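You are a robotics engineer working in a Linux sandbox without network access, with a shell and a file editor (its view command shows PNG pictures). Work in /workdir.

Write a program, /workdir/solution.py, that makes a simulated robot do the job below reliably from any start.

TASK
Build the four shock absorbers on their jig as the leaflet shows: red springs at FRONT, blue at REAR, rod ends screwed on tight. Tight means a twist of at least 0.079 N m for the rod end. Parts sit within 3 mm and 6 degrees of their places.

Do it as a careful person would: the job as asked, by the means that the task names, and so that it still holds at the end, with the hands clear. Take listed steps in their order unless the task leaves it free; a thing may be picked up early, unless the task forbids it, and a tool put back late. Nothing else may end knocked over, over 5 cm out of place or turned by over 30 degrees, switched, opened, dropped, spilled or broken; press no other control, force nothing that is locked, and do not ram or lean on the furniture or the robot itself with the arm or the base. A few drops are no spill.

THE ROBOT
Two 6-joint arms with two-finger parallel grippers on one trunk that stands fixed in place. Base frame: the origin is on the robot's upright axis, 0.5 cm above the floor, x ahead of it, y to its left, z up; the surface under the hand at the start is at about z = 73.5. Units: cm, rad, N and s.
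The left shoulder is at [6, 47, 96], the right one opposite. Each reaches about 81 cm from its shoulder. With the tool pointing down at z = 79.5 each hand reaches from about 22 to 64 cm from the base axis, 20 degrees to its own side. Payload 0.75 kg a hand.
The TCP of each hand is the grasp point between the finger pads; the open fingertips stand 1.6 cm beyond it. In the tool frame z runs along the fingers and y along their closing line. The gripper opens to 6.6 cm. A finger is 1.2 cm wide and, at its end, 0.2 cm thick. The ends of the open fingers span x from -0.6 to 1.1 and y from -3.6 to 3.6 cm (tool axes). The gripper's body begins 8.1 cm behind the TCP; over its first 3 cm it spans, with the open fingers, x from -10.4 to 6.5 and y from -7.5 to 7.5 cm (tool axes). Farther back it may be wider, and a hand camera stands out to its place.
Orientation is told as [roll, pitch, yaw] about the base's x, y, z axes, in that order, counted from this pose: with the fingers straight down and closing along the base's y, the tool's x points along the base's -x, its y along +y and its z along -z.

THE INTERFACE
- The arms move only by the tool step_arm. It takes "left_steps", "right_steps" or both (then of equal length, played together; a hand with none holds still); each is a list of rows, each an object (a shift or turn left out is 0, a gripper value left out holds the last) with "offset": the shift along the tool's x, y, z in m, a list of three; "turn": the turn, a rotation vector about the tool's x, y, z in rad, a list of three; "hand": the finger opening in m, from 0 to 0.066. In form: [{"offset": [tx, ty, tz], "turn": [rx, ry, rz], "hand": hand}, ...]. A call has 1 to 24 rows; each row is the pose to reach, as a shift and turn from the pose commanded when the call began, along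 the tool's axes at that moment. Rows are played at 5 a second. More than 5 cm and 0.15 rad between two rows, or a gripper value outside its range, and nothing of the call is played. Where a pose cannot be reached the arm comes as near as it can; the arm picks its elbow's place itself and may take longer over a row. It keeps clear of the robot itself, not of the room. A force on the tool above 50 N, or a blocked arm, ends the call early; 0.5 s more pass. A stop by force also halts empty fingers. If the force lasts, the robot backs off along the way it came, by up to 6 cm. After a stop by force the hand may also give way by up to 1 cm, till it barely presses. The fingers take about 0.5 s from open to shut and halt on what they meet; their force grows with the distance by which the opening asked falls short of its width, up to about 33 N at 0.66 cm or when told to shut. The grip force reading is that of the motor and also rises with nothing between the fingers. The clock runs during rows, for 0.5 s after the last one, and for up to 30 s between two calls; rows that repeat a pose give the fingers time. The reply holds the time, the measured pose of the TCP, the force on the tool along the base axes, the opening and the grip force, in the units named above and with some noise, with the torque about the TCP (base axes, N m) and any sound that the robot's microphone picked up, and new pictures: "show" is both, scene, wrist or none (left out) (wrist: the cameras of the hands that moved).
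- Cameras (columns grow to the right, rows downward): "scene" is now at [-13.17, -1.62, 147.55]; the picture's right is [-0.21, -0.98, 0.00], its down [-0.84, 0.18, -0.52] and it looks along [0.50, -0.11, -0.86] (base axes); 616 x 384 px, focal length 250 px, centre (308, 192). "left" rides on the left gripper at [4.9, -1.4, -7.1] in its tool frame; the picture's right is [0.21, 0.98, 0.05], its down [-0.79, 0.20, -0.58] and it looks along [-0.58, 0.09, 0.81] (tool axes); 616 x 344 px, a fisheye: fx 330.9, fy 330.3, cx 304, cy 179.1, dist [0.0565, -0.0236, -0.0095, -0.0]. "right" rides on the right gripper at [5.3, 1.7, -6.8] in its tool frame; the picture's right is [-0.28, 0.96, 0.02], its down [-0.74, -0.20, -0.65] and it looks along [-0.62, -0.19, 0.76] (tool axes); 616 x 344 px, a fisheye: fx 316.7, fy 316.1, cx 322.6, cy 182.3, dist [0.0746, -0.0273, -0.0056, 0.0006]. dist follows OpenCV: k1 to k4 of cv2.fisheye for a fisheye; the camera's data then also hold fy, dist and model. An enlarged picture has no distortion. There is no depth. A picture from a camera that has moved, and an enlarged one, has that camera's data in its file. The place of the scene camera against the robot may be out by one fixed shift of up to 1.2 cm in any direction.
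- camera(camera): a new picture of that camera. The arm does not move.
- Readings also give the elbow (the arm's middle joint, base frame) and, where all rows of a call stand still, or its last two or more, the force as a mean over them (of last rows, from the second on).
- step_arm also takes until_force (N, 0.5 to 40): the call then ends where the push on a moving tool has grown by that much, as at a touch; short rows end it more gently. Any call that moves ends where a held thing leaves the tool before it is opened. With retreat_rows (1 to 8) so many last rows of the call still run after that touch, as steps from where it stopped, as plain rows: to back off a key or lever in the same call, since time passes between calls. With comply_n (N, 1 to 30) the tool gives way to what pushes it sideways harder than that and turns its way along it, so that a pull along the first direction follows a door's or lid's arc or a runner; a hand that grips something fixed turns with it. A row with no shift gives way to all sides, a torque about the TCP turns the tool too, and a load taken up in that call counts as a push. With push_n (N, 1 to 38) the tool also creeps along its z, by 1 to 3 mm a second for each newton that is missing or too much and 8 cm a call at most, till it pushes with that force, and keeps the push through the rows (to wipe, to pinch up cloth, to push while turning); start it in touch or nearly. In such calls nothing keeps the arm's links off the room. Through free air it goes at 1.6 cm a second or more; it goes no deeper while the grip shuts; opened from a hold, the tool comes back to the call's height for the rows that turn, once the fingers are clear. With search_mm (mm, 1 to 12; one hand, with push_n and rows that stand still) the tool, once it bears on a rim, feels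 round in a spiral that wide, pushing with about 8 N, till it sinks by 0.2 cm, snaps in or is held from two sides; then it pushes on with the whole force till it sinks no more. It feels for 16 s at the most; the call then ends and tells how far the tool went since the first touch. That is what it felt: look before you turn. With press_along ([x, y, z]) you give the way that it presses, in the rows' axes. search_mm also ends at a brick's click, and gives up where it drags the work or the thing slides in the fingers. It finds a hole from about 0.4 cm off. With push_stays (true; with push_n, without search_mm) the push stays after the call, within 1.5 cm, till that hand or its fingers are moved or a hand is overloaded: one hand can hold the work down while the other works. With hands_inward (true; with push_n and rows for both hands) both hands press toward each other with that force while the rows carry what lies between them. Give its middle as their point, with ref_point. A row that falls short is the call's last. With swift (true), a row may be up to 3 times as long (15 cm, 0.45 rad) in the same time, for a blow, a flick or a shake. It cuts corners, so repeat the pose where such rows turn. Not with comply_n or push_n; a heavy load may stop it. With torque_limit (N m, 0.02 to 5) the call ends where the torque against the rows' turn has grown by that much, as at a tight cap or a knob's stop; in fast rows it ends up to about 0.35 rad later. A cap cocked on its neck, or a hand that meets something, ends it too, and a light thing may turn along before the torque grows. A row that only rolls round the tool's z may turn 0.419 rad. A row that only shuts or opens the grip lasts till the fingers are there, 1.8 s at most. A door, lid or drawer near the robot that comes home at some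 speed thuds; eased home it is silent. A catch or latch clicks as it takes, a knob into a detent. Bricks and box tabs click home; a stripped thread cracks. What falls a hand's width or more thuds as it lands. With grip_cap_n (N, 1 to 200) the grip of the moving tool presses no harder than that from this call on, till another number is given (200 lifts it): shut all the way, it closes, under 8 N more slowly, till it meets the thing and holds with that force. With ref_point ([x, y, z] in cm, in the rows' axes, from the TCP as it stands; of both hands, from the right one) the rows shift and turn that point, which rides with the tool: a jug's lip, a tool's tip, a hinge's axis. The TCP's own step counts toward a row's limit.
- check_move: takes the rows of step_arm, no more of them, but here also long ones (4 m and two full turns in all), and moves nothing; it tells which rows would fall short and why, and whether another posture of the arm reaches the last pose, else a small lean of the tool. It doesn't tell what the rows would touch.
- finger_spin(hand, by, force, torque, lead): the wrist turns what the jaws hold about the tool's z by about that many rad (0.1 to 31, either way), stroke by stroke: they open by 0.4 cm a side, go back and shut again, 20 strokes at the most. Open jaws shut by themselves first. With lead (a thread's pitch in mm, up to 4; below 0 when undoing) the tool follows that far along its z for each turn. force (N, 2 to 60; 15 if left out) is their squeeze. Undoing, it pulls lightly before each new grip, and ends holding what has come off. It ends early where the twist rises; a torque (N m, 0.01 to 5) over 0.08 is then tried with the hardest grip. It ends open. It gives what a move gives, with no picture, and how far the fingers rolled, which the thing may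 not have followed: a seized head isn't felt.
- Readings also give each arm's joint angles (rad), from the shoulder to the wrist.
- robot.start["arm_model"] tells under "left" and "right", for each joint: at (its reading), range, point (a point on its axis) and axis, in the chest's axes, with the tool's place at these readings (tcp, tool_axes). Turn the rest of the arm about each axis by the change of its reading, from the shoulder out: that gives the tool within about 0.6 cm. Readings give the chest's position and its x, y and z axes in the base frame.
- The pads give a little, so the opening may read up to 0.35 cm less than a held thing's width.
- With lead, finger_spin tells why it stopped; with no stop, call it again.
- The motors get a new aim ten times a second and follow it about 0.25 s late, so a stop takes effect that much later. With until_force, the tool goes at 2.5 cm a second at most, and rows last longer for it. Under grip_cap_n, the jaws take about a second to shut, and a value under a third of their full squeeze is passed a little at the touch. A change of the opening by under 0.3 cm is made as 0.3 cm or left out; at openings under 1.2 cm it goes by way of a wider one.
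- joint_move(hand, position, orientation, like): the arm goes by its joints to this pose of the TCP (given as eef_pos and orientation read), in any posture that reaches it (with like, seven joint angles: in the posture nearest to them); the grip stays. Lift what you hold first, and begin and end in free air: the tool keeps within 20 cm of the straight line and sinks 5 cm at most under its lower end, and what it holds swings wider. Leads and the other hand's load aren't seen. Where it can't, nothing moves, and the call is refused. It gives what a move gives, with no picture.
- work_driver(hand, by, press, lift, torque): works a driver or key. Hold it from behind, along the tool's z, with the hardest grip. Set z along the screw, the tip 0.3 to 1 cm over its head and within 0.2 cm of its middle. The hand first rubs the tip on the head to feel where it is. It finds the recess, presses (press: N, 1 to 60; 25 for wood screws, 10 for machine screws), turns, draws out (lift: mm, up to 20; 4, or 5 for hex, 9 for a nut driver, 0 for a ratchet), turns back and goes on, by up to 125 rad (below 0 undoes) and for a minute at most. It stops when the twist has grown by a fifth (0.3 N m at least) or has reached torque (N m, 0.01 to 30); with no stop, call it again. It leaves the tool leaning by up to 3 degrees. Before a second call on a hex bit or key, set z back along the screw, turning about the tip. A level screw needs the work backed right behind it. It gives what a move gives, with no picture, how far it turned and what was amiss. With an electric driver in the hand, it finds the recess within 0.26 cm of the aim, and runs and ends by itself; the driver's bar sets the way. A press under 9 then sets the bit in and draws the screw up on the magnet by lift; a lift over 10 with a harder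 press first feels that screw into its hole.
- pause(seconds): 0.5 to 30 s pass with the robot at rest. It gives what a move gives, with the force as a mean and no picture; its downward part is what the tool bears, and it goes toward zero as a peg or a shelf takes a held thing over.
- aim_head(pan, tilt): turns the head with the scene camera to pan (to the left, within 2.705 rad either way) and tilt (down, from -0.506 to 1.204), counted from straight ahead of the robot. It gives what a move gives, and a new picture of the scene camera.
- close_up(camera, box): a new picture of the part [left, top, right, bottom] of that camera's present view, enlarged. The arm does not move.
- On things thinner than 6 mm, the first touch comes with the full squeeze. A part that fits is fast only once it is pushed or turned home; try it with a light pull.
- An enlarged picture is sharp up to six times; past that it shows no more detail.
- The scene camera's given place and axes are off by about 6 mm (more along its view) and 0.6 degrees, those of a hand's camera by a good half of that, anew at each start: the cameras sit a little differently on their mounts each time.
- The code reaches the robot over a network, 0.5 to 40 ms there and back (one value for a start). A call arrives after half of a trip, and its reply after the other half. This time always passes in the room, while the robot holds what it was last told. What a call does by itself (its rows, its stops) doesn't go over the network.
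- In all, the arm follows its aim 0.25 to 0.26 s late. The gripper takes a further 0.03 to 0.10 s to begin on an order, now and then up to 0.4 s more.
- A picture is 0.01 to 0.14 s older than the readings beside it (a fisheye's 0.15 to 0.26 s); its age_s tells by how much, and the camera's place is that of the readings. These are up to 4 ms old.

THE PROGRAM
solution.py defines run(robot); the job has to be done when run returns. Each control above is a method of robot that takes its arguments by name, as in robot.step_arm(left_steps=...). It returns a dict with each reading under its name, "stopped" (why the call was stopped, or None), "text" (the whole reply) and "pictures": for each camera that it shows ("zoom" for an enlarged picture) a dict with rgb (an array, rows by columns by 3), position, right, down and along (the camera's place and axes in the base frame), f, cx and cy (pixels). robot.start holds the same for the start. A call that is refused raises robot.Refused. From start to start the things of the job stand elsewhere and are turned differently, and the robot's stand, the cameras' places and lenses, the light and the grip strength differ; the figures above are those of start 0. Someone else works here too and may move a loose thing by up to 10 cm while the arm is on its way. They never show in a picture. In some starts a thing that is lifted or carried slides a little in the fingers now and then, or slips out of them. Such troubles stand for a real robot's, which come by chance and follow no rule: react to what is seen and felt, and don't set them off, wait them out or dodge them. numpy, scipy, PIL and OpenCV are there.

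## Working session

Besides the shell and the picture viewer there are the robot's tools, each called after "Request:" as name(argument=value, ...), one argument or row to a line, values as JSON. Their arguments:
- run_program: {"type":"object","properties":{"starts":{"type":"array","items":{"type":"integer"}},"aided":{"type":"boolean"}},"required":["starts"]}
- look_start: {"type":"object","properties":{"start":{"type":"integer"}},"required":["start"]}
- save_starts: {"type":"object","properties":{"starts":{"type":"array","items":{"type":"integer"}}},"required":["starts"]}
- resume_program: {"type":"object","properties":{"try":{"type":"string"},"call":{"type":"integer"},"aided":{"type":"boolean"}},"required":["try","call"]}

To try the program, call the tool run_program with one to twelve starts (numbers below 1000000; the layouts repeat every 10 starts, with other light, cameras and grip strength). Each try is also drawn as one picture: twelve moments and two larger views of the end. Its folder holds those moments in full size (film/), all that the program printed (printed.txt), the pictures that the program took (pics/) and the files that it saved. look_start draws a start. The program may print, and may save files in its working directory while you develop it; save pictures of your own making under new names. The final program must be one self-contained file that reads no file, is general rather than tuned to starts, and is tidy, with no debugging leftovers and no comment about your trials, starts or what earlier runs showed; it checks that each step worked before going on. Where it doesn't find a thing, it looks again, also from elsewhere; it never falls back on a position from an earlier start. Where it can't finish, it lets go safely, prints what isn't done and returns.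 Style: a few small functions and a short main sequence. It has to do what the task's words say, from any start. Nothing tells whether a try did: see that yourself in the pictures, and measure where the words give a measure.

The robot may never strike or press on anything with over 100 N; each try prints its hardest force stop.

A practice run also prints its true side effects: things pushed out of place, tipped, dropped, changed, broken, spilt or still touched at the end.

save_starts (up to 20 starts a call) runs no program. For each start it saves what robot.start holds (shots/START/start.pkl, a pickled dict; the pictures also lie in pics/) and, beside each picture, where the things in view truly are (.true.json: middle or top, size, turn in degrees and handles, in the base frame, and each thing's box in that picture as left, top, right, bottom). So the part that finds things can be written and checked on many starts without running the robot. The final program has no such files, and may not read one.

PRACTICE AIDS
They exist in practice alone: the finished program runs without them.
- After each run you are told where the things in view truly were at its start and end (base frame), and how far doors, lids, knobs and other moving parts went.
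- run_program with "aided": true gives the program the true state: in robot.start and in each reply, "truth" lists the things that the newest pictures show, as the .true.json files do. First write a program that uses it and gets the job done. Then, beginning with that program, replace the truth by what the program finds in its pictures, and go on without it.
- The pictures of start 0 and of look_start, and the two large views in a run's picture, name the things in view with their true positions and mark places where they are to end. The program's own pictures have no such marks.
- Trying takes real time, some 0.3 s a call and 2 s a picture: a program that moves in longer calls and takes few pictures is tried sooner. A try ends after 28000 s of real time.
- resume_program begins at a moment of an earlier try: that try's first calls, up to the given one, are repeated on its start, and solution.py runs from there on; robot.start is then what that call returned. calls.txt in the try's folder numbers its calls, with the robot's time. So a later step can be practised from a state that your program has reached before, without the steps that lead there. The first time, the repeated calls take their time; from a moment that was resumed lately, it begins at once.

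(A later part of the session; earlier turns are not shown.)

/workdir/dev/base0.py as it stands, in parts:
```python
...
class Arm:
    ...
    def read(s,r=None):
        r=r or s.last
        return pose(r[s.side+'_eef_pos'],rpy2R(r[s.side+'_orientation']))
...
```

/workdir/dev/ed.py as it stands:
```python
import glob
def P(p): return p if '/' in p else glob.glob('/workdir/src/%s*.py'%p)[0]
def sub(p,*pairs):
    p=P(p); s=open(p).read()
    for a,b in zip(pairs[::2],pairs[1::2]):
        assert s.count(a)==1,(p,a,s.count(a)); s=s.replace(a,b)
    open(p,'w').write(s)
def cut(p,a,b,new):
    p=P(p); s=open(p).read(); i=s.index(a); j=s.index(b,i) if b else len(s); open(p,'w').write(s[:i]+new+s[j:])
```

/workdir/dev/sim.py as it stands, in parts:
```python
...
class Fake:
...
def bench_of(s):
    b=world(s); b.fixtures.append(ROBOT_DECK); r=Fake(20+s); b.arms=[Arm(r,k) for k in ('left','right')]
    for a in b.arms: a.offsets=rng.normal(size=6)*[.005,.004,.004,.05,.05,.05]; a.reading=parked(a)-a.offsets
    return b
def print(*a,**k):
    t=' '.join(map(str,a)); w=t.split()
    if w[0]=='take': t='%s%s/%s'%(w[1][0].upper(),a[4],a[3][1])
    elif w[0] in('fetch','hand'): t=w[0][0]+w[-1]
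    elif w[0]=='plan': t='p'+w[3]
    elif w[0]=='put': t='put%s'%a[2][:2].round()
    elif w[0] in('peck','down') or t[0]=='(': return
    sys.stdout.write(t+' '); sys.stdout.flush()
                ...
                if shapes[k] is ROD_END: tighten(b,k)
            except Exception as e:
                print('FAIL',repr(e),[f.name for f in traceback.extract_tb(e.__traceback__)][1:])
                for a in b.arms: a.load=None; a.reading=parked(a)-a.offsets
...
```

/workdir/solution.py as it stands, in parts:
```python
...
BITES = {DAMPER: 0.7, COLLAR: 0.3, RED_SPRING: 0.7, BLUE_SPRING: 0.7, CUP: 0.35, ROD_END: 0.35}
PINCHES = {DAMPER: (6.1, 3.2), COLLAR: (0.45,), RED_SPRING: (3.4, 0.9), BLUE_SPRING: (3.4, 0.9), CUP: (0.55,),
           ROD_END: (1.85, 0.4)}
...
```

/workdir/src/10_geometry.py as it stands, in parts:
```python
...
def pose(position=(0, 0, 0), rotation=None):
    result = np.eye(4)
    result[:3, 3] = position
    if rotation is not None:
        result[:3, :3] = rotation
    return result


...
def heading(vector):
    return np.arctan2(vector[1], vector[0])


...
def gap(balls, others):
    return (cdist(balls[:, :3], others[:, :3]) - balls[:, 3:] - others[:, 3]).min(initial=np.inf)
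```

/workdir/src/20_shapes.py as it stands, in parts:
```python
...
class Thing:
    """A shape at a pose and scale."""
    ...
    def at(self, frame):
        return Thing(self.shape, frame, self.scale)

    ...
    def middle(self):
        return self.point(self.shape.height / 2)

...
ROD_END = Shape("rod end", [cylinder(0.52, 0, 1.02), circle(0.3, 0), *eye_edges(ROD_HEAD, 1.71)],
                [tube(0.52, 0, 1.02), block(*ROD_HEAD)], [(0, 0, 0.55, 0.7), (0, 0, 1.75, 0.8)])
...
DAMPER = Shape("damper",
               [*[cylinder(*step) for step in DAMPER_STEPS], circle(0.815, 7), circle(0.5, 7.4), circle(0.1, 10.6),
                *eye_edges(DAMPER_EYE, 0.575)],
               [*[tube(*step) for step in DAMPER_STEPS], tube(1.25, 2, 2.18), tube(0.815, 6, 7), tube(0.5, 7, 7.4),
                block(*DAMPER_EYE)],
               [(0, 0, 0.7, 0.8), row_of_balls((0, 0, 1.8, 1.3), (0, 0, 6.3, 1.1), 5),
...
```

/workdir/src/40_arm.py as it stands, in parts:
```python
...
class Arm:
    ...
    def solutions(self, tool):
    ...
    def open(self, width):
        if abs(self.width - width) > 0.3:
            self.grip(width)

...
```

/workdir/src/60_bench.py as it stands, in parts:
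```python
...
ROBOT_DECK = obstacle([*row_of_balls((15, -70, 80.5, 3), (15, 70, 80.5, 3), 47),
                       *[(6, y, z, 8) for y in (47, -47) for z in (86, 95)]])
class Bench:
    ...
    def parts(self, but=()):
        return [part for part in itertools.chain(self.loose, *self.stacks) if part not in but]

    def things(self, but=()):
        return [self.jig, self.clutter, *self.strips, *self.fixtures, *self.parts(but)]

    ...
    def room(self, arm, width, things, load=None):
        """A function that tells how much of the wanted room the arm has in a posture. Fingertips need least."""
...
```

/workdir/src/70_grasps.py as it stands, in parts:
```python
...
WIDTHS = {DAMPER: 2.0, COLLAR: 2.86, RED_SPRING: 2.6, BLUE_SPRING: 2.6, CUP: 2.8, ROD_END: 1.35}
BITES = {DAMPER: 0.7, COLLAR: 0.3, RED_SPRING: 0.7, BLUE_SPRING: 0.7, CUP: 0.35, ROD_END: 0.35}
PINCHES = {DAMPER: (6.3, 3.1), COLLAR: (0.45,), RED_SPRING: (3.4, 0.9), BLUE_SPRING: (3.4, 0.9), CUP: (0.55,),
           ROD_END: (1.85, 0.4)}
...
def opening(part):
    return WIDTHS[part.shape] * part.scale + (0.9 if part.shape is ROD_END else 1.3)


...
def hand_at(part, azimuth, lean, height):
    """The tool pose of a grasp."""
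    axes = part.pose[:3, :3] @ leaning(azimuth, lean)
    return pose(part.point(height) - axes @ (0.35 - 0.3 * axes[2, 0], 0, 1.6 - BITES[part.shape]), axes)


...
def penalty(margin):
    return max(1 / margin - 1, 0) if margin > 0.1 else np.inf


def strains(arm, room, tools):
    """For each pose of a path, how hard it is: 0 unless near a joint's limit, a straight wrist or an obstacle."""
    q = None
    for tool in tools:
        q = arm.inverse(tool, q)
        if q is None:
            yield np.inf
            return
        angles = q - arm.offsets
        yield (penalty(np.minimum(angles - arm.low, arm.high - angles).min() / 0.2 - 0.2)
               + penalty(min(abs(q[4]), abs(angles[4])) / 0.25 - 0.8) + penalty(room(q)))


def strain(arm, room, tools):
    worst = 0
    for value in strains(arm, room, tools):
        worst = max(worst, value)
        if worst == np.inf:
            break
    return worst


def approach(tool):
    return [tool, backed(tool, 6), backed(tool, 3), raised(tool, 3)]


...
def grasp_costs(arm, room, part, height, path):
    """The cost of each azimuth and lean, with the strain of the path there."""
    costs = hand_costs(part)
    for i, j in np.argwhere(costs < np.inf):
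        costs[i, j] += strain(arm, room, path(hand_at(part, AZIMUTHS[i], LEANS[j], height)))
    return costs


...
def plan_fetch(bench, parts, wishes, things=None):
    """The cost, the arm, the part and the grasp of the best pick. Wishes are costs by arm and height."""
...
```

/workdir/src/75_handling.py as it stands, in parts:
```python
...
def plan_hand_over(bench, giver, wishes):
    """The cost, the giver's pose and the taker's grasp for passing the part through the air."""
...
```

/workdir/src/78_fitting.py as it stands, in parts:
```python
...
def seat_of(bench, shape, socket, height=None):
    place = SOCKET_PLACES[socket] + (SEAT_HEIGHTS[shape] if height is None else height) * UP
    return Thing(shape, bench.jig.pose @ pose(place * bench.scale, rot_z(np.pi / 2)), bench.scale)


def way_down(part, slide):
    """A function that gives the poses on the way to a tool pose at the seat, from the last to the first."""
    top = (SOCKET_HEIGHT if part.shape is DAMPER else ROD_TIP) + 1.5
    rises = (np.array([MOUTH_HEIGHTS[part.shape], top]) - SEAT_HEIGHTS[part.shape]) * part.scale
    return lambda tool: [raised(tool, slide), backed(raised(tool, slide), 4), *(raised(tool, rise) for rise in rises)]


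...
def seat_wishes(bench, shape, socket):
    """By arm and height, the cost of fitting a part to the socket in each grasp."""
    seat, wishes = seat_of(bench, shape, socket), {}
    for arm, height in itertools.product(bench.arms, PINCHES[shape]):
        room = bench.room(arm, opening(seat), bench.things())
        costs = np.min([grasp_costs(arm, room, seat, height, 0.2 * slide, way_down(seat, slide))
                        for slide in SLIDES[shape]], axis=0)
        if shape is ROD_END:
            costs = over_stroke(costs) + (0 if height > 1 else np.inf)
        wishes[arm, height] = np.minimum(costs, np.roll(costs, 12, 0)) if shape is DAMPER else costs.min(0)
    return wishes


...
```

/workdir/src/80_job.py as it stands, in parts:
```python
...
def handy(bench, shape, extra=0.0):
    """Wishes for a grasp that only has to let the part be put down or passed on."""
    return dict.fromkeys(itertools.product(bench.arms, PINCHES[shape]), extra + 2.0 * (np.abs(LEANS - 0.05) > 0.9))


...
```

```bash
cd /workdir/dev && python3 - <<'EOF'
from ed import *
sub('78','grasp_costs(arm, room, seat, height, 0.2 * slide, way_down(seat, slide))','grasp_costs(arm, room, seat, height, way_down(seat, slide)) + 0.2 * slide')
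sub('./sim.py','except Exception as e:','except Setback as e:',"repr(e),[f.name for f in traceback.extract_tb(e.__traceback__)][1:]","str(e)[:40],traceback.extract_tb(e.__traceback__)[2:][:1][0].name if len(traceback.extract_tb(e.__traceback__))>2 else ''","    elif w[0]=='plan'","    elif w[0]=='forward': t='fw %s%s%s'%(a[1][:4],a[2][:2].round(),a[3].round(1))\n    elif w[0]=='plan'","t='%s%s/%s'%(w[1][0].upper(),a[4],a[3][1])","t='%s%s/%d'%(w[1][0].upper(),a[4],a[3][1])")
EOF
export OMP_NUM_THREADS=1; (timeout 550 python3 sim.py 0 1 2 > o1.txt 2>&1 &  timeout 550 python3 sim.py 5 6 7 > o2.txt 2>&1; wait); cat o1.txt o2.txt | cut -c1-700
```

```text
===== 0 
damper fw blue[60. -4.][inf 1.9 1.9] R3.4/43 put[34.  0.] fw cup[63. -8.][inf 5.4 5.4] R0.55/-43 put[34. -8.] fw cup[ 55. -10.][inf  0.  0.] R0.55/26 put[30.  4.] f1.55 L3.1/34 p1.23 h7.51 R3.1/138 pinf h1.38 L6.3/43 p0.5 | f2.58 L3.1/52 pinf h11.8 R6.3/129 pinf h11.41 L3.1/163 pinf h1.49 R6.3/52 p0.12 | f0.95 L6.3/26 p1.37 h4.32 R3.1/60 p2.44 h1.02 L6.3/43 p0.54   watch [-1.  0.  8.] | f2.58 L3.1/52 pinf hinf FAIL no hand gets hold of the damper so that   | 
collar f0.45 R0.45/34 p0.42 | f0.18 R0.45/26 p0.26 | f1.68 R0.45/26 pinf put[26.  8.] f0.18 L0.45/26 p0.13 | f0.93 R0.45/34 p0.21 | 
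red spring f4.69   narrow way left 0.37 0 L3.4/52 p0.2 | finf FAIL no red spring can be picked up fetch | f0.06 R3.4/26 p0.01 | f1.77 L3.4/34 pinf put[34.  0.] f0.06 R3.4/26 p0.0 | 
cup f0.06 L0.55/26 p0.11 | f0.06 R0.55/26 p0.0 | f0.06 L0.55/26 p0.0 | f0.06 R0.55/26 p0.0 | 
rod end f0.11 R1.85/26 p0.28   narrow way left -0.24 0 FAIL the left arm finds no free way park | f0.41 R1.85/9 p0.15 R1.85/34 tight 150.0 8.75 0 | f2.58 R0.4/-43 pinf put[30.  0.] f0.06 L1.85/26 p0.13 L1.85/34 tight 135.0 8.625 0 | f3.54 R0.4/120 pinf h5.86 L1.85/69 pinf h6.34 R0.4/120 pinf h5.4 L1.85/60 pinf h6.13 R0.4/120 pinf h5.86 L1.85/69 pinf h6.34 R0.4/120 FAIL no hand gets hold of the rod end so that  | t 1564 cpu 73 
===== 1 
damper f1.69 R3.1/34 p0.12 | f2.43 R6.3/43 p0.12 | f1.47 L3.1/34 pinf h8.39 R3.1/146 pinf h1.16 L6.3/34 p0.12 | f2.57 L3.1/52 pinf hinf FAIL no hand gets hold of the damper so that   | 
collar f0.36 R0.45/34 p0.31 | f0.53 R0.45/34 p0.27 | finf FAIL no collar can be picked up fetch | finf FAIL no collar can be picked up fetch | 
red spring f0.81 L3.4/43 p0.62 | finf FAIL no red spring can be picked up fetch | f1.56 L3.4/26 pinf put[34.  0.] f0.06 R3.4/26 p0.03 | f1.56 L3.4/26 pinf put[34.  0.] f0.06 R3.4/26 p0.0 | 
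cup f0.06 R0.55/26 p0.15 | f0.06 R0.55/26 p0.01 | f0.42 R0.55/43 p0.13 | finf FAIL no cup can be picked up fetch | 
rod end f0.28 R1.85/34 p0.28   narrow way left -0.25 0 FAIL the left arm finds no free way park | f0.07 R1.85/26 p0.18 R1.85/34 tight 119.99999999999999 8.666666666666666 0 | f1.77 R0.4/26 pinf put[34.  0.] f0.35 L1.85/34 p0.33 L1.85/34 tight 90.0 8.75 0 | f3.54 R0.4/120 pinf h5.86 L1.85/69 pinf h6.34 R0.4/120 pinf h5.4 L1.85/60 pinf put[38. -4.] f0.06 R1.85/26 p0.09 R1.85/34 tight 150.0 8.75 0 | t 1409 cpu 38 
===== 2 
damper fw red [56. -4.][inf 0.3 0.3] R3.4/34 put[34.  0.] fw rod [ 40. -30.][inf 8.9 8.9] R1.85/-52 put[ 30. -20.] f1.53 R6.3/34 p0.12 | f1.66 R6.3/60 p0.12 | f1.33 L3.1/34 pinf h7.55 R3.1/138 pinf h1.0 L6.3/34 p0.12 | f2.57 L3.1/52 pinf hinf FAIL no hand gets hold of the damper so that   | 
collar f0.18 R0.45/26 p0.26 | f0.18 R0.45/26 p0.23 | f0.6 R0.45/43 p0.39 | f0.67 R0.45/9 p0.12 | 
red spring f0.06 R3.4/26 p0.04 | f0.06 L3.4/26 p0.08 | f1.56 L3.4/26 pinf put[34.  0.] f0.06 R3.4/26 p0.01 | f1.56 L3.4/26 pinf put[34.  0.] f0.06 R3.4/26 p0.01 | 
cup f0.06 R0.55/26 p0.0 | f0.06 R0.55/26 p0.0 | f0.06 R0.55/26 p0.13 | f0.51 R0.55/34 p0.07 | 
rod end f0.07 R1.85/26 p0.15   narrow way left 0.4 0 R1.85/34 tight 119.99999999999999 8.666666666666666 0 | f0.3 R1.85/9 p0.0 R1.85/0 tight 180.0 8.5 0 | f3.81 R0.4/103 pinf h1.29 L1.85/34 p0.19 L1.85/34 tight 90.0 8.75 0 | f4.23 R0.4/138 pinf h5.58 L1.85/60 pinf h6.58 R0.4/129 pinf h5.88 L1.85/60 pinf h6.58 R0.4/129 pinf h5.88 L1.85/60 pinf h6.58 R0.4/129 FAIL no hand gets hold of the rod end so that  | t 1651 cpu 59 
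===== 5 
damper fw blue[63. -5.][inf 9.5 9.5] R3.4/-43 put[34.  0.] fw coll[ 62. -13.][2.4 0.6 0.6] R0.45/34 put[30. -4.] f2.01 L3.1/34 p0.41 | f1.15 R6.3/34 p2.44 h4.71 L3.1/69 pinf h0.35 R6.3/34 p0.12   watch [ 0.8   0.45 24.  ] | f1.46 L6.3/26 p0.19 | f2.57 L3.1/52 pinf hinf FAIL no hand gets hold of the damper so that   | 
collar f0.3 R0.45/26 p0.45 | f0.18 R0.45/26 p0.26 | f1.2 R0.45/43 p0.97 | f0.18 R0.45/26 p0.13 | 
red spring f0.26 L3.4/34 p0.18 | f0.06 L3.4/26 p0.04 | f0.06 R3.4/26 p0.0 | f1.56 L3.4/26 pinf put[34.  0.] f0.06 R3.4/26 p0.0 | 
cup f0.06 R0.55/26 p0.06 | f0.06 R0.55/26 p0.0 | f0.25 R0.55/34 p0.17 | f0.06 R0.55/26 p0.0 | 
rod end f0.12 R1.85/26 p0.27   narrow way left -0.13 0 FAIL the left arm finds no free way park | f0.07 R1.85/26 p0.09   narrow way left 0.38 0 R1.85/17 tight 135.0 8.625 0 | f1.57 R0.4/26 pinf put[34.  0.] f0.06 L1.85/26 p0.19 L1.85/34 tight 119.99999999999999 8.666666666666666 0 | f2.29 R1.85/95 p0.16   narrow way left -2.03 0 FAIL the left arm finds no free way park | t 1262 cpu 36 
===== 6 
damper fw cup[62. -7.][inf 5.4 5.4] R0.55/43 put[34.  0.] fw cup[61.  6.][ inf 12.6 12.6] L0.55/43 put[30. -4.] f1.56 L3.1/34 p0.15 | f2.57 L3.1/52 pinf hinf FAIL no hand gets hold of the damper so that   | f0.84 L3.1/26 p0.12 | f2.57 L3.1/52 pinf hinf FAIL no hand gets hold of the damper so that   | 
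collar f1.77 R0.45/26 pinf put[30.  4.] f0.36 L0.45/34 p0.31 | f1.25 R0.45/34 p1.24 | f1.68 R0.45/26 pinf put[30.  4.] f0.18 L0.45/26 p0.13 | f0.53 R0.45/34 p0.2 | 
red spring f0.06 L3.4/26 p0.13 | f0.33 L3.4/34 p0.04 | f0.8 L3.4/43 p0.55 | finf FAIL no blue spring can be picked up fetch | 
cup f0.06 L0.55/26 p0.11 | f0.24 R0.55/34 p0.16 | f0.06 L0.55/26 p0.0 | f0.06 R0.55/26 p0.09 | 
rod end f1.66 R0.4/26 pinf put[34.  0.] f0.24 L1.85/34 p0.21 L1.85/34 tight 90.0 8.75 0 | f2.03 R1.85/43 p1.27   narrow way left -1.04 0 FAIL the left arm finds no free way park | f2.29 R0.4/-43 pinf put[30.  4.] f0.06 L1.85/26 p0.13 L1.85/34 tight 135.0 8.625 0 | f3.12 R0.4/-43 pinf put[34.  0.] f0.24 R1.85/34 p0.19   narrow way left -0.27 0 FAIL the left arm finds no free way park | t 1294 cpu 34 
===== 7 
damper fw red [58. -1.][5.  3.4 3.8] f0.09 R6.3/26 p0.12 | fw red [58. -1.][5.  3.4 3.8] f0.19 R6.3/17 Traceback (most recent call last):
  File "/workdir/dev/sim.py", line 50, in <module>
    arm,plan=get_ready(b,shapes[k],k); fit(b,arm,k,*plan)
             ~~~~~~~~~^^^^^^^^^^^^^^^
  File "/workdir/src/80_job.py", line 60, in get_ready
    cost, *plan = plan_fit(bench, arm, socket)
                  ~~~~~~~~^^^^^^^^^^^^^^^^^^^^
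  File "/workdir/src/78_fitting.py", line 50, in plan_fit
    costs += sum(0.01 * np.roll(np.minimum(costs, WORST), step) for step in range(-4, 5))
numpy._core._exceptions._UFuncOutputCastingError: Cannot cast ufunc 'add' output from dtype('float64') to dtype('int64') with casting rule 'same_kind'
```

```bash
cd /workdir/dev && cat > t.py <<'EOF'
exec(open('sim.py').read().split("def print(")[0])
for s in range(10):
    b=bench_of(s)
    for a in b.arms: a.offsets*=0
    for p in b.loose:
        if p.shape is ROD_END: continue
        w=handy(b,p.shape); w={k:0*v for k,v in w.items()}
        sets=dict(all=b.things(),noparts=b.things(b.parts()),nowall=[b.jig,b.clutter,*b.strips,ROBOT_DECK],bare=[ROBOT_DECK])
        r=plan_fetch(b,[p],w,sets['all'])
        if r[0]>2:
            print(s,p.shape.name,p.middle[:2].round(),'d',round(min(norm((p.middle-a.shoulder)[:2]) for a in b.arms),1),'wall gap %.1f'%gap(p.balls,b.fixtures[0].balls),end=' ')
            for k,T in sets.items():
                r=plan_fetch(b,[p],w,T); print(k,'%.1f'%r[0],r[3] and '%d/%.1f'%(np.degrees(r[3][1]),r[3][2]),end='; ')
            print()
print(b.arms[0].links,b.arms[0].low,b.arms[0].high,Fake(20).start['arm_model']['left']['range'])
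EOF
timeout 500 python3 t.py
```

```text
0 red spring [66. 10.] d 70.5 wall gap 9.4 all 4.8 42/3.4; noparts 4.2 60/3.4; nowall 4.2 60/3.4; bare 4.2 60/3.4; 
0 red spring [65.  3.] d 73.8 wall gap 9.3 all inf None; noparts inf None; nowall inf None; bare inf None; 
0 cup [63. -8.] d 69.3 wall gap 9.8 all 5.9 -42/0.6; noparts 5.9 -42/0.6; nowall 5.9 -42/0.6; bare 5.7 -42/0.6; 
1 red spring [62.  2.] d 72.4 wall gap 15.3 all inf None; noparts inf None; nowall inf None; bare 10.8 68/3.4; 
1 cup [ 72. -21.] d 71.2 wall gap 5.4 all inf None; noparts inf None; nowall inf None; bare inf None; 
1 collar [65. -8.] d 71.0 wall gap 12.5 all inf None; noparts inf None; nowall inf None; bare inf None; 
1 collar [65.  7.] d 71.4 wall gap 12.8 all inf None; noparts inf None; nowall inf None; bare inf None; 
3 blue spring [62.  5.] d 69.9 wall gap 10.0 all 3.8 51/3.4; noparts 2.5 42/3.4; nowall 2.5 42/3.4; bare 2.5 42/3.4; 
3 collar [ 65. -11.] d 69.4 wall gap 6.0 all 5.6 42/0.5; noparts 4.9 -42/0.5; nowall 4.9 -42/0.5; bare 4.9 -42/0.5; 
4 red spring [60. -0.] d 71.2 wall gap 13.1 all 4.4 60/3.4; noparts 4.4 60/3.4; nowall 4.4 60/3.4; bare 3.7 68/3.4; 
4 red spring [68. 10.] d 71.8 wall gap 5.8 all 7.1 51/3.4; noparts 5.3 68/3.4; nowall 5.3 68/3.4; bare 5.3 68/3.4; 
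5 blue spring [63. -5.] d 71.1 wall gap 7.8 all inf None; noparts inf None; nowall inf None; bare inf None; 
6 blue spring [67.  8.] d 72.3 wall gap 12.2 all inf None; noparts inf None; nowall inf None; bare inf None; 
6 cup [62. -7.] d 69.0 wall gap 16.3 all 5.6 42/0.6; noparts 5.6 42/0.6; nowall 5.6 42/0.6; bare 4.5 42/0.6; 
6 cup [61.  6.] d 68.6 wall gap 17.7 all 12.0 42/0.6; noparts 12.0 42/0.6; nowall 12.0 42/0.6; bare 3.8 42/0.6; 
7 red spring [58. -1.] d 70.0 wall gap 14.0 all 3.1 51/3.4; noparts 2.9 42/3.4; nowall 2.9 42/3.4; bare 2.9 42/3.4; 
7 blue spring [63. -3.] d 72.0 wall gap 9.7 all inf None; noparts inf None; nowall inf None; bare inf None; 
8 blue spring [60. -2.] d 70.4 wall gap 16.3 all 2.8 -42/3.4; noparts 2.8 -42/3.4; nowall 2.8 -42/3.4; bare 2.8 -42/3.4; 
8 blue spring [67.  2.] d 75.3 wall gap 10.0 all inf None; noparts inf None; nowall inf None; bare inf None; 
8 collar [62. -7.] d 69.2 wall gap 12.8 all 3.0 42/0.5; noparts 3.0 42/0.5; nowall 3.0 42/0.5; bare 3.0 42/0.5; 
9 red spring [72. 18.] d 71.8 wall gap 0.7 all inf None; noparts inf None; nowall inf None; bare inf None; 
[np.float64(30.582715706751745), np.float64(30.011471140215708), np.float64(19.971424586143073)] [-2.994 -1.559  0.4   -2.994 -1.773 -2.994] [2.994 1.358 2.851 2.994 2.139 2.994] [[-3.05433, 3.05433], [-1.81514, 1.22173], [0.0, 0.0], [0.03491, 3.10669], [-3.05433, 3.05433], [-1.8326, 2.19911], [-3.05433, 3.05433]]
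```

View /workdir/dev/pan1.png

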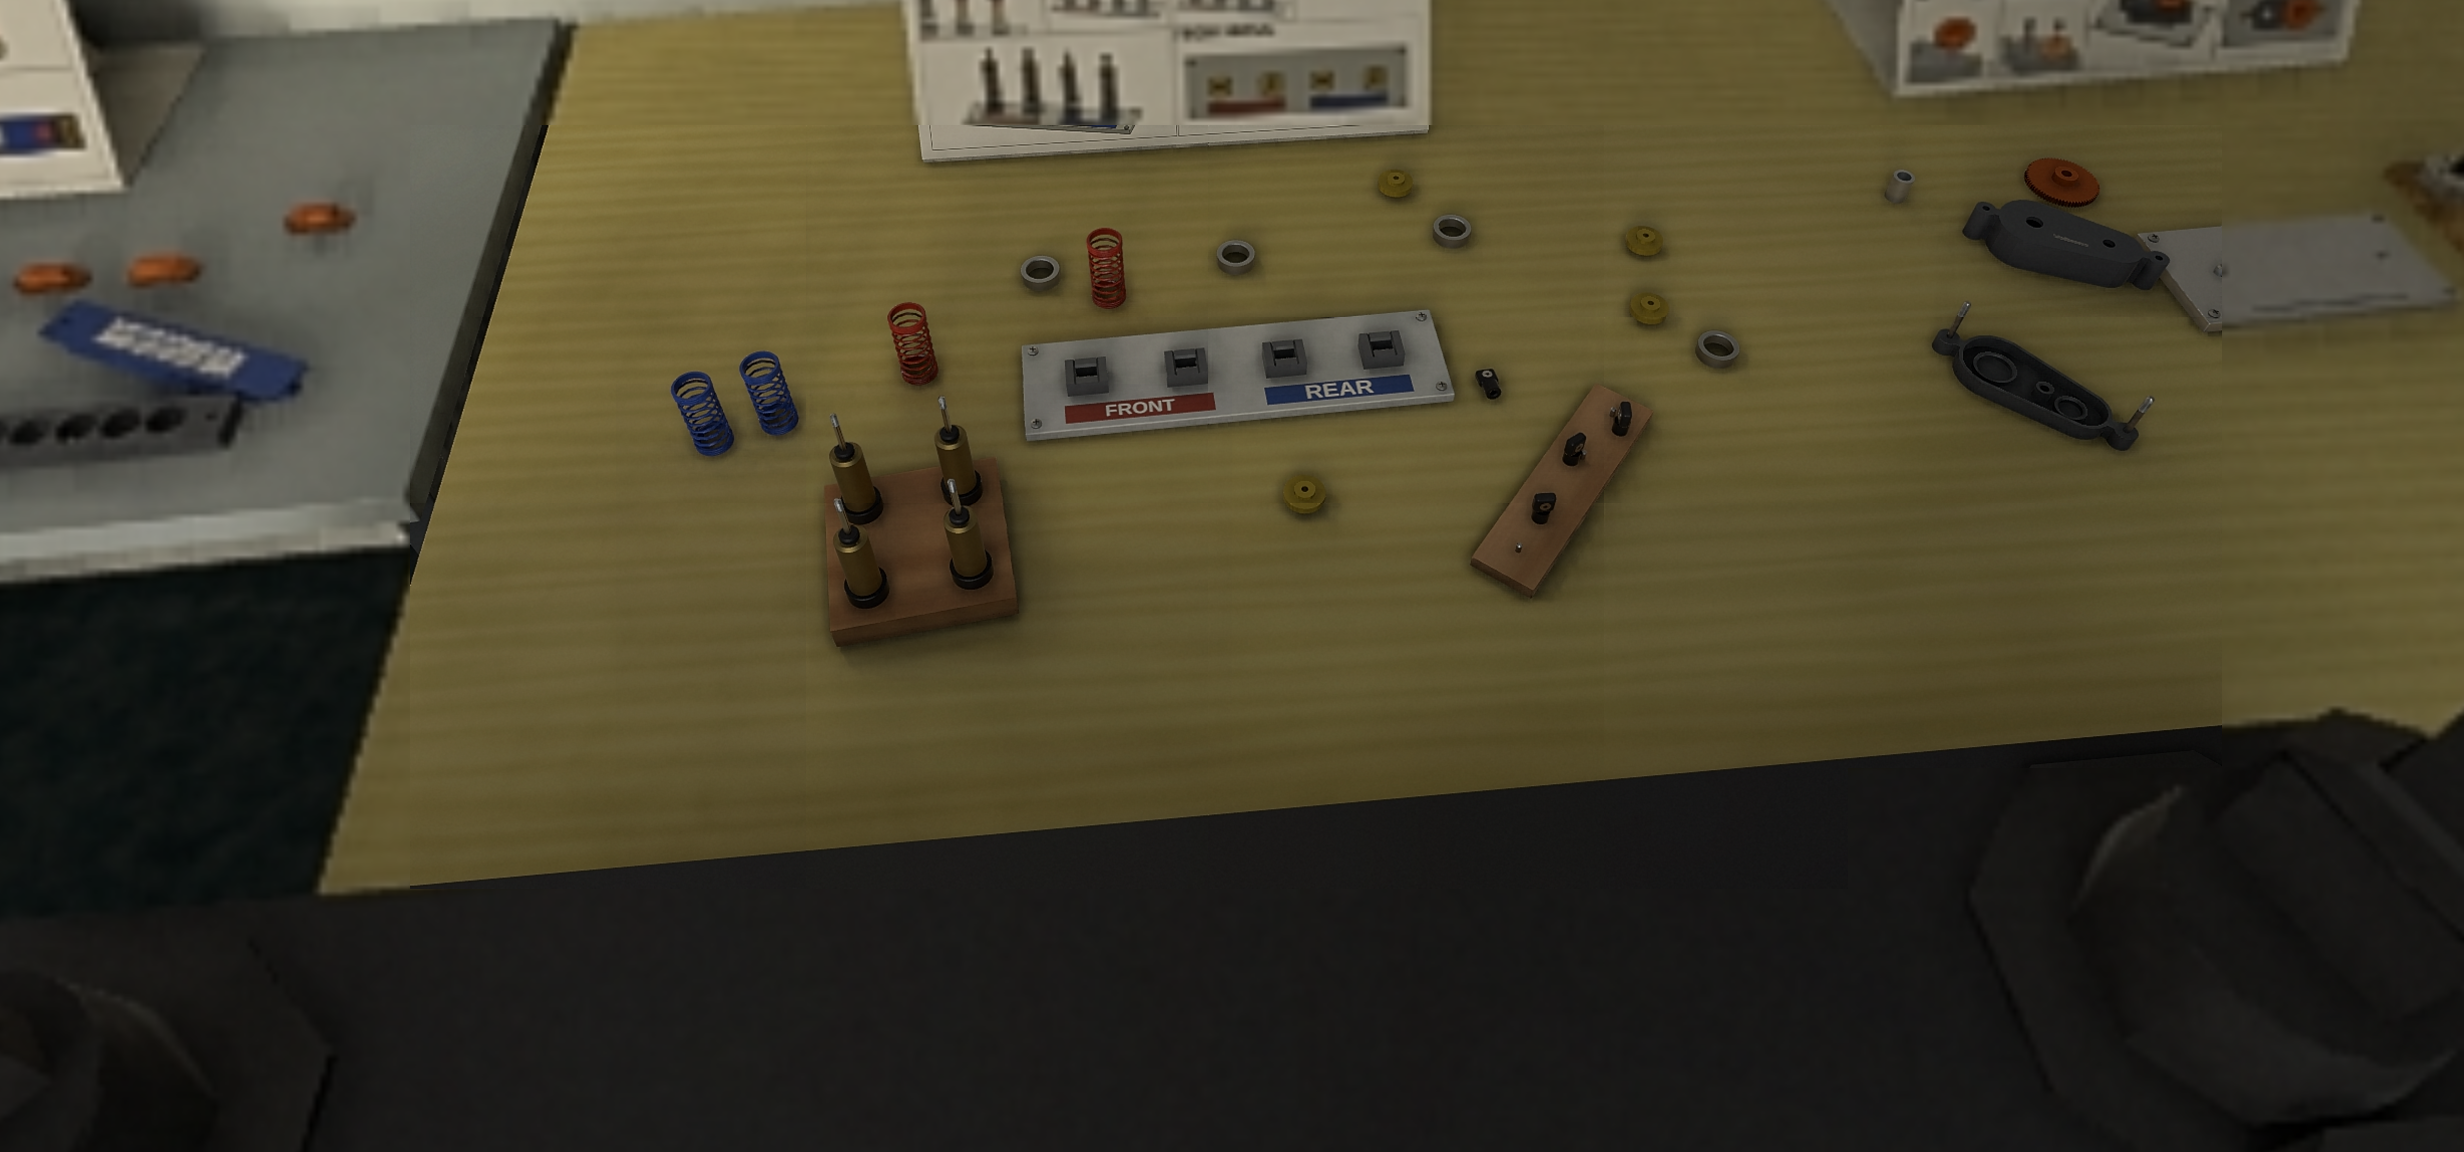

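```bash
cd /workdir/dev && python3 - <<'EOF'
from ed import *
sub('70','penalty(min(abs(q[4]), abs(angles[4])) / 0.25 - 0.8)','penalty(min(abs(q[4]), abs(angles[4])) / 0.2 - 0.25)',
'penalty(np.minimum(angles - arm.low, arm.high - angles).min() / 0.2 - 0.2)','penalty(np.minimum(angles - arm.low, arm.high - angles).min() / 0.15 - 0.25)',
'return max(1 / margin - 1, 0) if','return max(1 / margin - 1, 0.0) if','    worst = 0\n','    worst = 0.0\n')
EOF
sed -i 's/r\[0\]>2/r[0]>1/' t.py; timeout 500 python3 t.py | head -n -1; cat > t2.py <<'EOF'
exec(open('sim.py').read().split("def print(")[0])
for low,bite,gl in eval(sys.argv[1]):
    PINCHES[DAMPER]=(6.3,low); BITES[DAMPER]=bite; out=[]
    for s in (0,1,6):
        b=bench_of(s); L,R=b.arms
        for a in b.arms: a.offsets*=0
        for k in (0,1,2): b.stacks[k]=[seat_of(b,DAMPER,k)]
        w=seat_wishes(b,DAMPER,3); w[R,6.3]=np.inf; row=[]
        for az in np.arange(6)*np.pi/6:
            p=Thing(DAMPER,pose(),b.scale); L.load=p.at(inv(hand_at(p,az,gl,6.3))); L.width=1.85*b.scale
            c,t,g=plan_hand_over(b,L,w); row.append('%.1f/%s'%(c,g and int(np.degrees(g[1]))))
        out.append(' '.join(row))
    print(low,bite,gl,' | '.join(out))
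EOF
export OMP_NUM_THREADS=1; (timeout 500 python3 t2.py '[(3.1,.7,.9),(3.1,.45,.9),(3.1,.45,1.2),(3.1,.45,1.05)]' >o1.txt & timeout 500 python3 t2.py '[(3.6,.45,1.2),(3.6,.45,.9),(2.8,.45,.9),(3.1,.45,.6)]' > o2.txt; wait); cat o1.txt o2.txt
```

```text
0 red spring [66. 10.] d 70.5 wall gap 9.4 all 2.9 51/3.4; noparts 1.8 60/3.4; nowall 1.8 60/3.4; bare 1.8 60/3.4; 
0 red spring [65.  3.] d 73.8 wall gap 9.3 all inf None; noparts inf None; nowall inf None; bare inf None; 
0 cup [63. -8.] d 69.3 wall gap 9.8 all 3.1 51/0.6; noparts 2.7 42/0.6; nowall 2.7 42/0.6; bare 2.6 -42/0.6; 
1 red spring [62.  2.] d 72.4 wall gap 15.3 all 4.8 60/3.4; noparts 4.7 60/3.4; nowall 4.7 60/3.4; bare 4.3 60/3.4; 
1 cup [ 72. -21.] d 71.2 wall gap 5.4 all 5.9 51/0.6; noparts 5.9 51/0.6; nowall 5.9 51/0.6; bare 5.9 51/0.6; 
1 collar [65. -8.] d 71.0 wall gap 12.5 all inf None; noparts inf None; nowall inf None; bare 6.8 51/0.5; 
1 collar [65.  7.] d 71.4 wall gap 12.8 all inf None; noparts 7.7 51/0.5; nowall 7.7 51/0.5; bare 7.7 51/0.5; 
3 blue spring [62.  5.] d 69.9 wall gap 10.0 all 2.7 51/3.4; noparts 1.1 60/3.4; nowall 1.1 60/3.4; bare 1.1 60/3.4; 
3 collar [ 65. -11.] d 69.4 wall gap 6.0 all 1.9 42/0.5; noparts 1.9 42/0.5; nowall 1.9 42/0.5; bare 1.9 42/0.5; 
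4 red spring [60. -0.] d 71.2 wall gap 13.1 all 1.5 51/3.4; noparts 1.5 51/3.4; nowall 1.5 51/3.4; bare 1.5 60/3.4; 
4 red spring [68. 10.] d 71.8 wall gap 5.8 all 3.7 51/3.4; noparts 2.7 68/3.4; nowall 2.7 68/3.4; bare 2.7 68/3.4; 
5 blue spring [63. -5.] d 71.1 wall gap 7.8 all 2.6 51/3.4; noparts 2.6 51/3.4; nowall 2.6 51/3.4; bare 2.5 60/3.4; 
6 blue spring [67.  8.] d 72.3 wall gap 12.2 all inf None; noparts inf None; nowall inf None; bare inf None; 
6 cup [62. -7.] d 69.0 wall gap 16.3 all 2.9 42/0.6; noparts 2.9 42/0.6; nowall 2.9 42/0.6; bare 2.0 42/0.6; 
6 cup [61.  6.] d 68.6 wall gap 17.7 all 9.0 42/0.6; noparts 9.0 42/0.6; nowall 9.0 42/0.6; bare 1.5 42/0.6; 
7 red spring [58. -1.] d 70.0 wall gap 14.0 all 1.7 51/3.4; noparts 1.1 51/3.4; nowall 1.1 51/3.4; bare 1.1 51/3.4; 
7 blue spring [63. -3.] d 72.0 wall gap 9.7 all inf None; noparts 5.2 60/3.4; nowall 5.2 60/3.4; bare 5.2 60/3.4; 
8 blue spring [60. -2.] d 70.4 wall gap 16.3 all 1.1 51/3.4; noparts 1.1 51/3.4; nowall 1.1 51/3.4; bare 1.0 51/3.4; 
8 blue spring [67.  2.] d 75.3 wall gap 10.0 all inf None; noparts inf None; nowall inf None; bare inf None; 
8 collar [62. -7.] d 69.2 wall gap 12.8 all 1.4 42/0.5; noparts 1.4 42/0.5; nowall 1.4 42/0.5; bare 1.3 42/0.5; 
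9 red spring [72. 18.] d 71.8 wall gap 0.7 all inf None; noparts inf None; nowall 5.3 60/3.4; bare 5.3 60/3.4; 
3.1 0.7 0.9 2.0/68 2.0/68 2.0/68 2.0/68 2.4/51 2.0/68 | 1.5/68 1.4/68 1.4/68 2.0/68 1.5/68 1.5/68 | 3.3/68 2.1/68 2.1/68 2.6/-51 3.6/-51 2.1/68
3.1 0.45 0.9 0.7/60 0.9/60 0.9/60 0.7/60 0.7/60 0.7/60 | 0.7/60 1.2/68 0.9/60 0.7/60 0.7/60 0.7/60 | 2.4/68 1.6/68 2.1/68 0.8/60 0.8/60 1.3/51
3.1 0.45 1.2 2.5/68 2.5/68 2.5/68 2.5/68 3.0/68 2.5/68 | 2.1/68 2.1/68 2.1/68 2.8/68 2.2/68 2.1/68 | 3.6/68 2.6/68 3.6/68 9.4/-60 inf/None 2.6/68
3.1 0.45 1.05 2.0/68 2.0/68 2.0/68 2.0/68 2.4/68 2.0/68 | 1.6/68 1.6/68 1.6/68 2.3/68 1.6/68 1.6/68 | 2.9/68 2.0/68 2.9/68 3.2/-42 4.0/-42 2.0/68
3.6 0.45 1.2 4.8/68 4.8/68 4.8/68 4.8/68 5.1/68 4.8/68 | 4.9/68 4.8/68 4.8/68 5.0/68 4.8/68 4.9/68 | 6.0/68 5.9/68 6.0/68 inf/None inf/None 5.9/68
3.6 0.45 0.9 1.9/60 1.9/51 1.9/51 1.9/60 1.9/60 1.9/60 | 1.9/60 2.0/68 1.9/51 1.9/60 1.9/60 1.9/60 | 2.7/68 2.7/68 2.2/68 2.0/68 2.1/68 2.1/51
2.8 0.45 0.9 0.7/51 0.7/51 1.0/60 0.7/51 0.7/51 0.7/51 | 0.7/51 1.3/68 0.9/60 0.7/51 0.7/60 0.7/51 | 1.7/60 1.7/60 1.7/60 0.7/60 0.7/60 0.9/51
3.1 0.45 0.6 1.0/60 1.1/60 1.2/60 1.0/60 1.0/60 1.0/60 | 1.0/60 1.6/68 1.2/68 1.0/60 1.0/68 1.0/60 | 1.7/60 1.8/68 1.9/68 1.0/60 1.0/60 1.5/-51
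```

```bash
cd /workdir/dev && python3 - <<'EOF'
from ed import *
sub('70','(6.3, 3.1)','(6.3, 2.9)','{DAMPER: 0.7,','{DAMPER: 0.5,')
EOF
cat > t2.py <<'EOF'
exec(open('sim.py').read().split("def print(")[0])
for s,xy,h in ((8,(67,2),3.4),(1,(65,7),.45)):
    b=bench_of(s); a=b.arms[0]; a.offsets*=0; p=min(b.loose,key=lambda p:norm(p.middle[:2]-xy)); print(a.shoulder,p.middle,b.table); room=b.room(a,opening(p),b.things([p]))
    az=heading(a.shoulder-p.middle)
    for lean in np.arange(.6,1.4,.1):
      for d in (0,.2):
        t=hand_at(p,az+d,lean,h); Q=[a.solutions(x) for x in approach(t)]
        if Q[0]: print('%.1f %.1f'%(lean,d),'bend %.2f'%Q[0][0][2],'q4',np.array([q[0][4] for q in Q]),'q3',np.array([q[0][3] for q in Q]),'room %.2f'%room(Q[0][0]))
EOF
python3 t2.py; grep -l "out of reach" -r ../runs/*/printed.txt ../runs/*/calls.txt | head; grep -h -i "reach" ../runs/0[01]*/printed.txt | cut -c1-250 | sort | uniq -c | sort -rn | head
```

```text
[ 6.   47.01 96.  ] [66.506  2.183 77.36 ] 74.6
0.9 0.0 bend 0.37 q4 [0.411 0.21  0.283 0.448] q3 [-0.015 -0.032 -0.023 -0.014] room 2.02
0.9 0.2 bend 0.29 q4 [0.502 0.323 0.378 0.532] q3 [0.406 0.704 0.564 0.384] room 0.84
1.0 0.0 bend 0.53 q4 [0.199 0.014 0.087 0.235] q3 [-0.03  -0.471 -0.071 -0.026] room 1.27
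1.0 0.2 bend 0.47 q4 [0.321 0.236 0.254 0.347] q3 [0.724 1.346 1.054 0.662] room 0.74
1.1 0.0 bend 0.63 q4 [0.017 0.173 0.094 0.05 ] q3 [-0.341 -3.105 -3.077 -0.115] room -0.12
1.1 0.2 bend 0.58 q4 [0.235 0.283 0.245 0.245] q3 [1.327 2.046 1.789 1.202] room 0.72
1.2 0.0 bend 0.69 q4 [0.15  0.349 0.263 0.119] q3 [-3.105 -3.124 -3.119 -3.095] room -1.24
1.2 0.2 bend 0.64 q4 [0.267 0.407 0.338 0.256] q3 [1.988 2.405 2.275 1.886] room -0.56
1.3 0.0 bend 0.72 q4 [0.302 0.515 0.42  0.275] q3 [-3.124 -3.13  -3.128 -3.123] room -1.68
1.3 0.2 bend 0.68 q4 [0.366 0.549 0.465 0.348] q3 [2.357 2.574 2.507 2.308] room -1.78
[ 5.98 46.98 96.  ] [64.94   6.73  75.042] 74.6
0.6 0.0 bend 0.30 q4 [0.768 0.63  0.673 0.81 ] q3 [0.001 0.002 0.002 0.001] room 0.78
0.6 0.2 bend 0.23 q4 [0.825 0.675 0.718 0.863] q3 [0.184 0.229 0.211 0.178] room 0.16
0.7 0.0 bend 0.55 q4 [0.518 0.41  0.45  0.56 ] q3 [0.002 0.003 0.002 0.002] room 1.07
0.7 0.2 bend 0.51 q4 [0.573 0.474 0.508 0.613] q3 [0.294 0.377 0.341 0.277] room 0.36
0.8 0.0 bend 0.71 q4 [0.313 0.206 0.248 0.355] q3 [0.003 0.005 0.004 0.003] room 0.26
0.8 0.2 bend 0.67 q4 [0.39  0.31  0.339 0.427] q3 [0.492 0.689 0.596 0.449] room 0.06
0.9 0.0 bend 0.82 q4 [0.127 0.011 0.059 0.168] q3 [0.007 0.085 0.015 0.005] room -0.52
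0.9 0.2 bend 0.78 q4 [0.259 0.226 0.231 0.285] q3 [0.904 1.355 1.151 0.796] room -0.68
1.0 0.0 bend 0.90 q4 [0.047 0.177 0.121 0.008] q3 [3.126 3.137 3.135 3.051] room -1.22
1.0 0.2 bend 0.86 q4 [0.223 0.28  0.247 0.224] q3 [1.624 2.072 1.908 1.455] room -1.32
1.1 0.0 bend 0.96 q4 [0.212 0.358 0.293 0.175] q3 [3.138 3.14  3.139 3.138] room -1.67
1.1 0.2 bend 0.92 q4 [0.298 0.412 0.357 0.278] q3 [2.194 2.423 2.345 2.093] room -1.66
1.2 0.0 bend 0.99 q4 [0.368 0.532 0.456 0.334] q3 [3.14 3.14 3.14 3.14] room -1.89
1.2 0.2 bend 0.95 q4 [0.418 0.563 0.495 0.393] q3 [2.468 2.585 2.545 2.419] room -1.89
1.3 0.0 bend 1.00 q4 [0.514 0.696 0.611 0.485] q3 [3.141 3.141 3.141 3.141] room -2.76
1.3 0.2 bend 0.96 q4 [0.547 0.714 0.635 0.522] q3 [2.606 2.671 2.65  2.581] room -2.76
      2 every row is in reach
      1 right hand would fall short: row 1 (row 1: the arm is stretched; short by 89.9 cm and 0.0 rad; no clear posture reaches the last pose from here)
```

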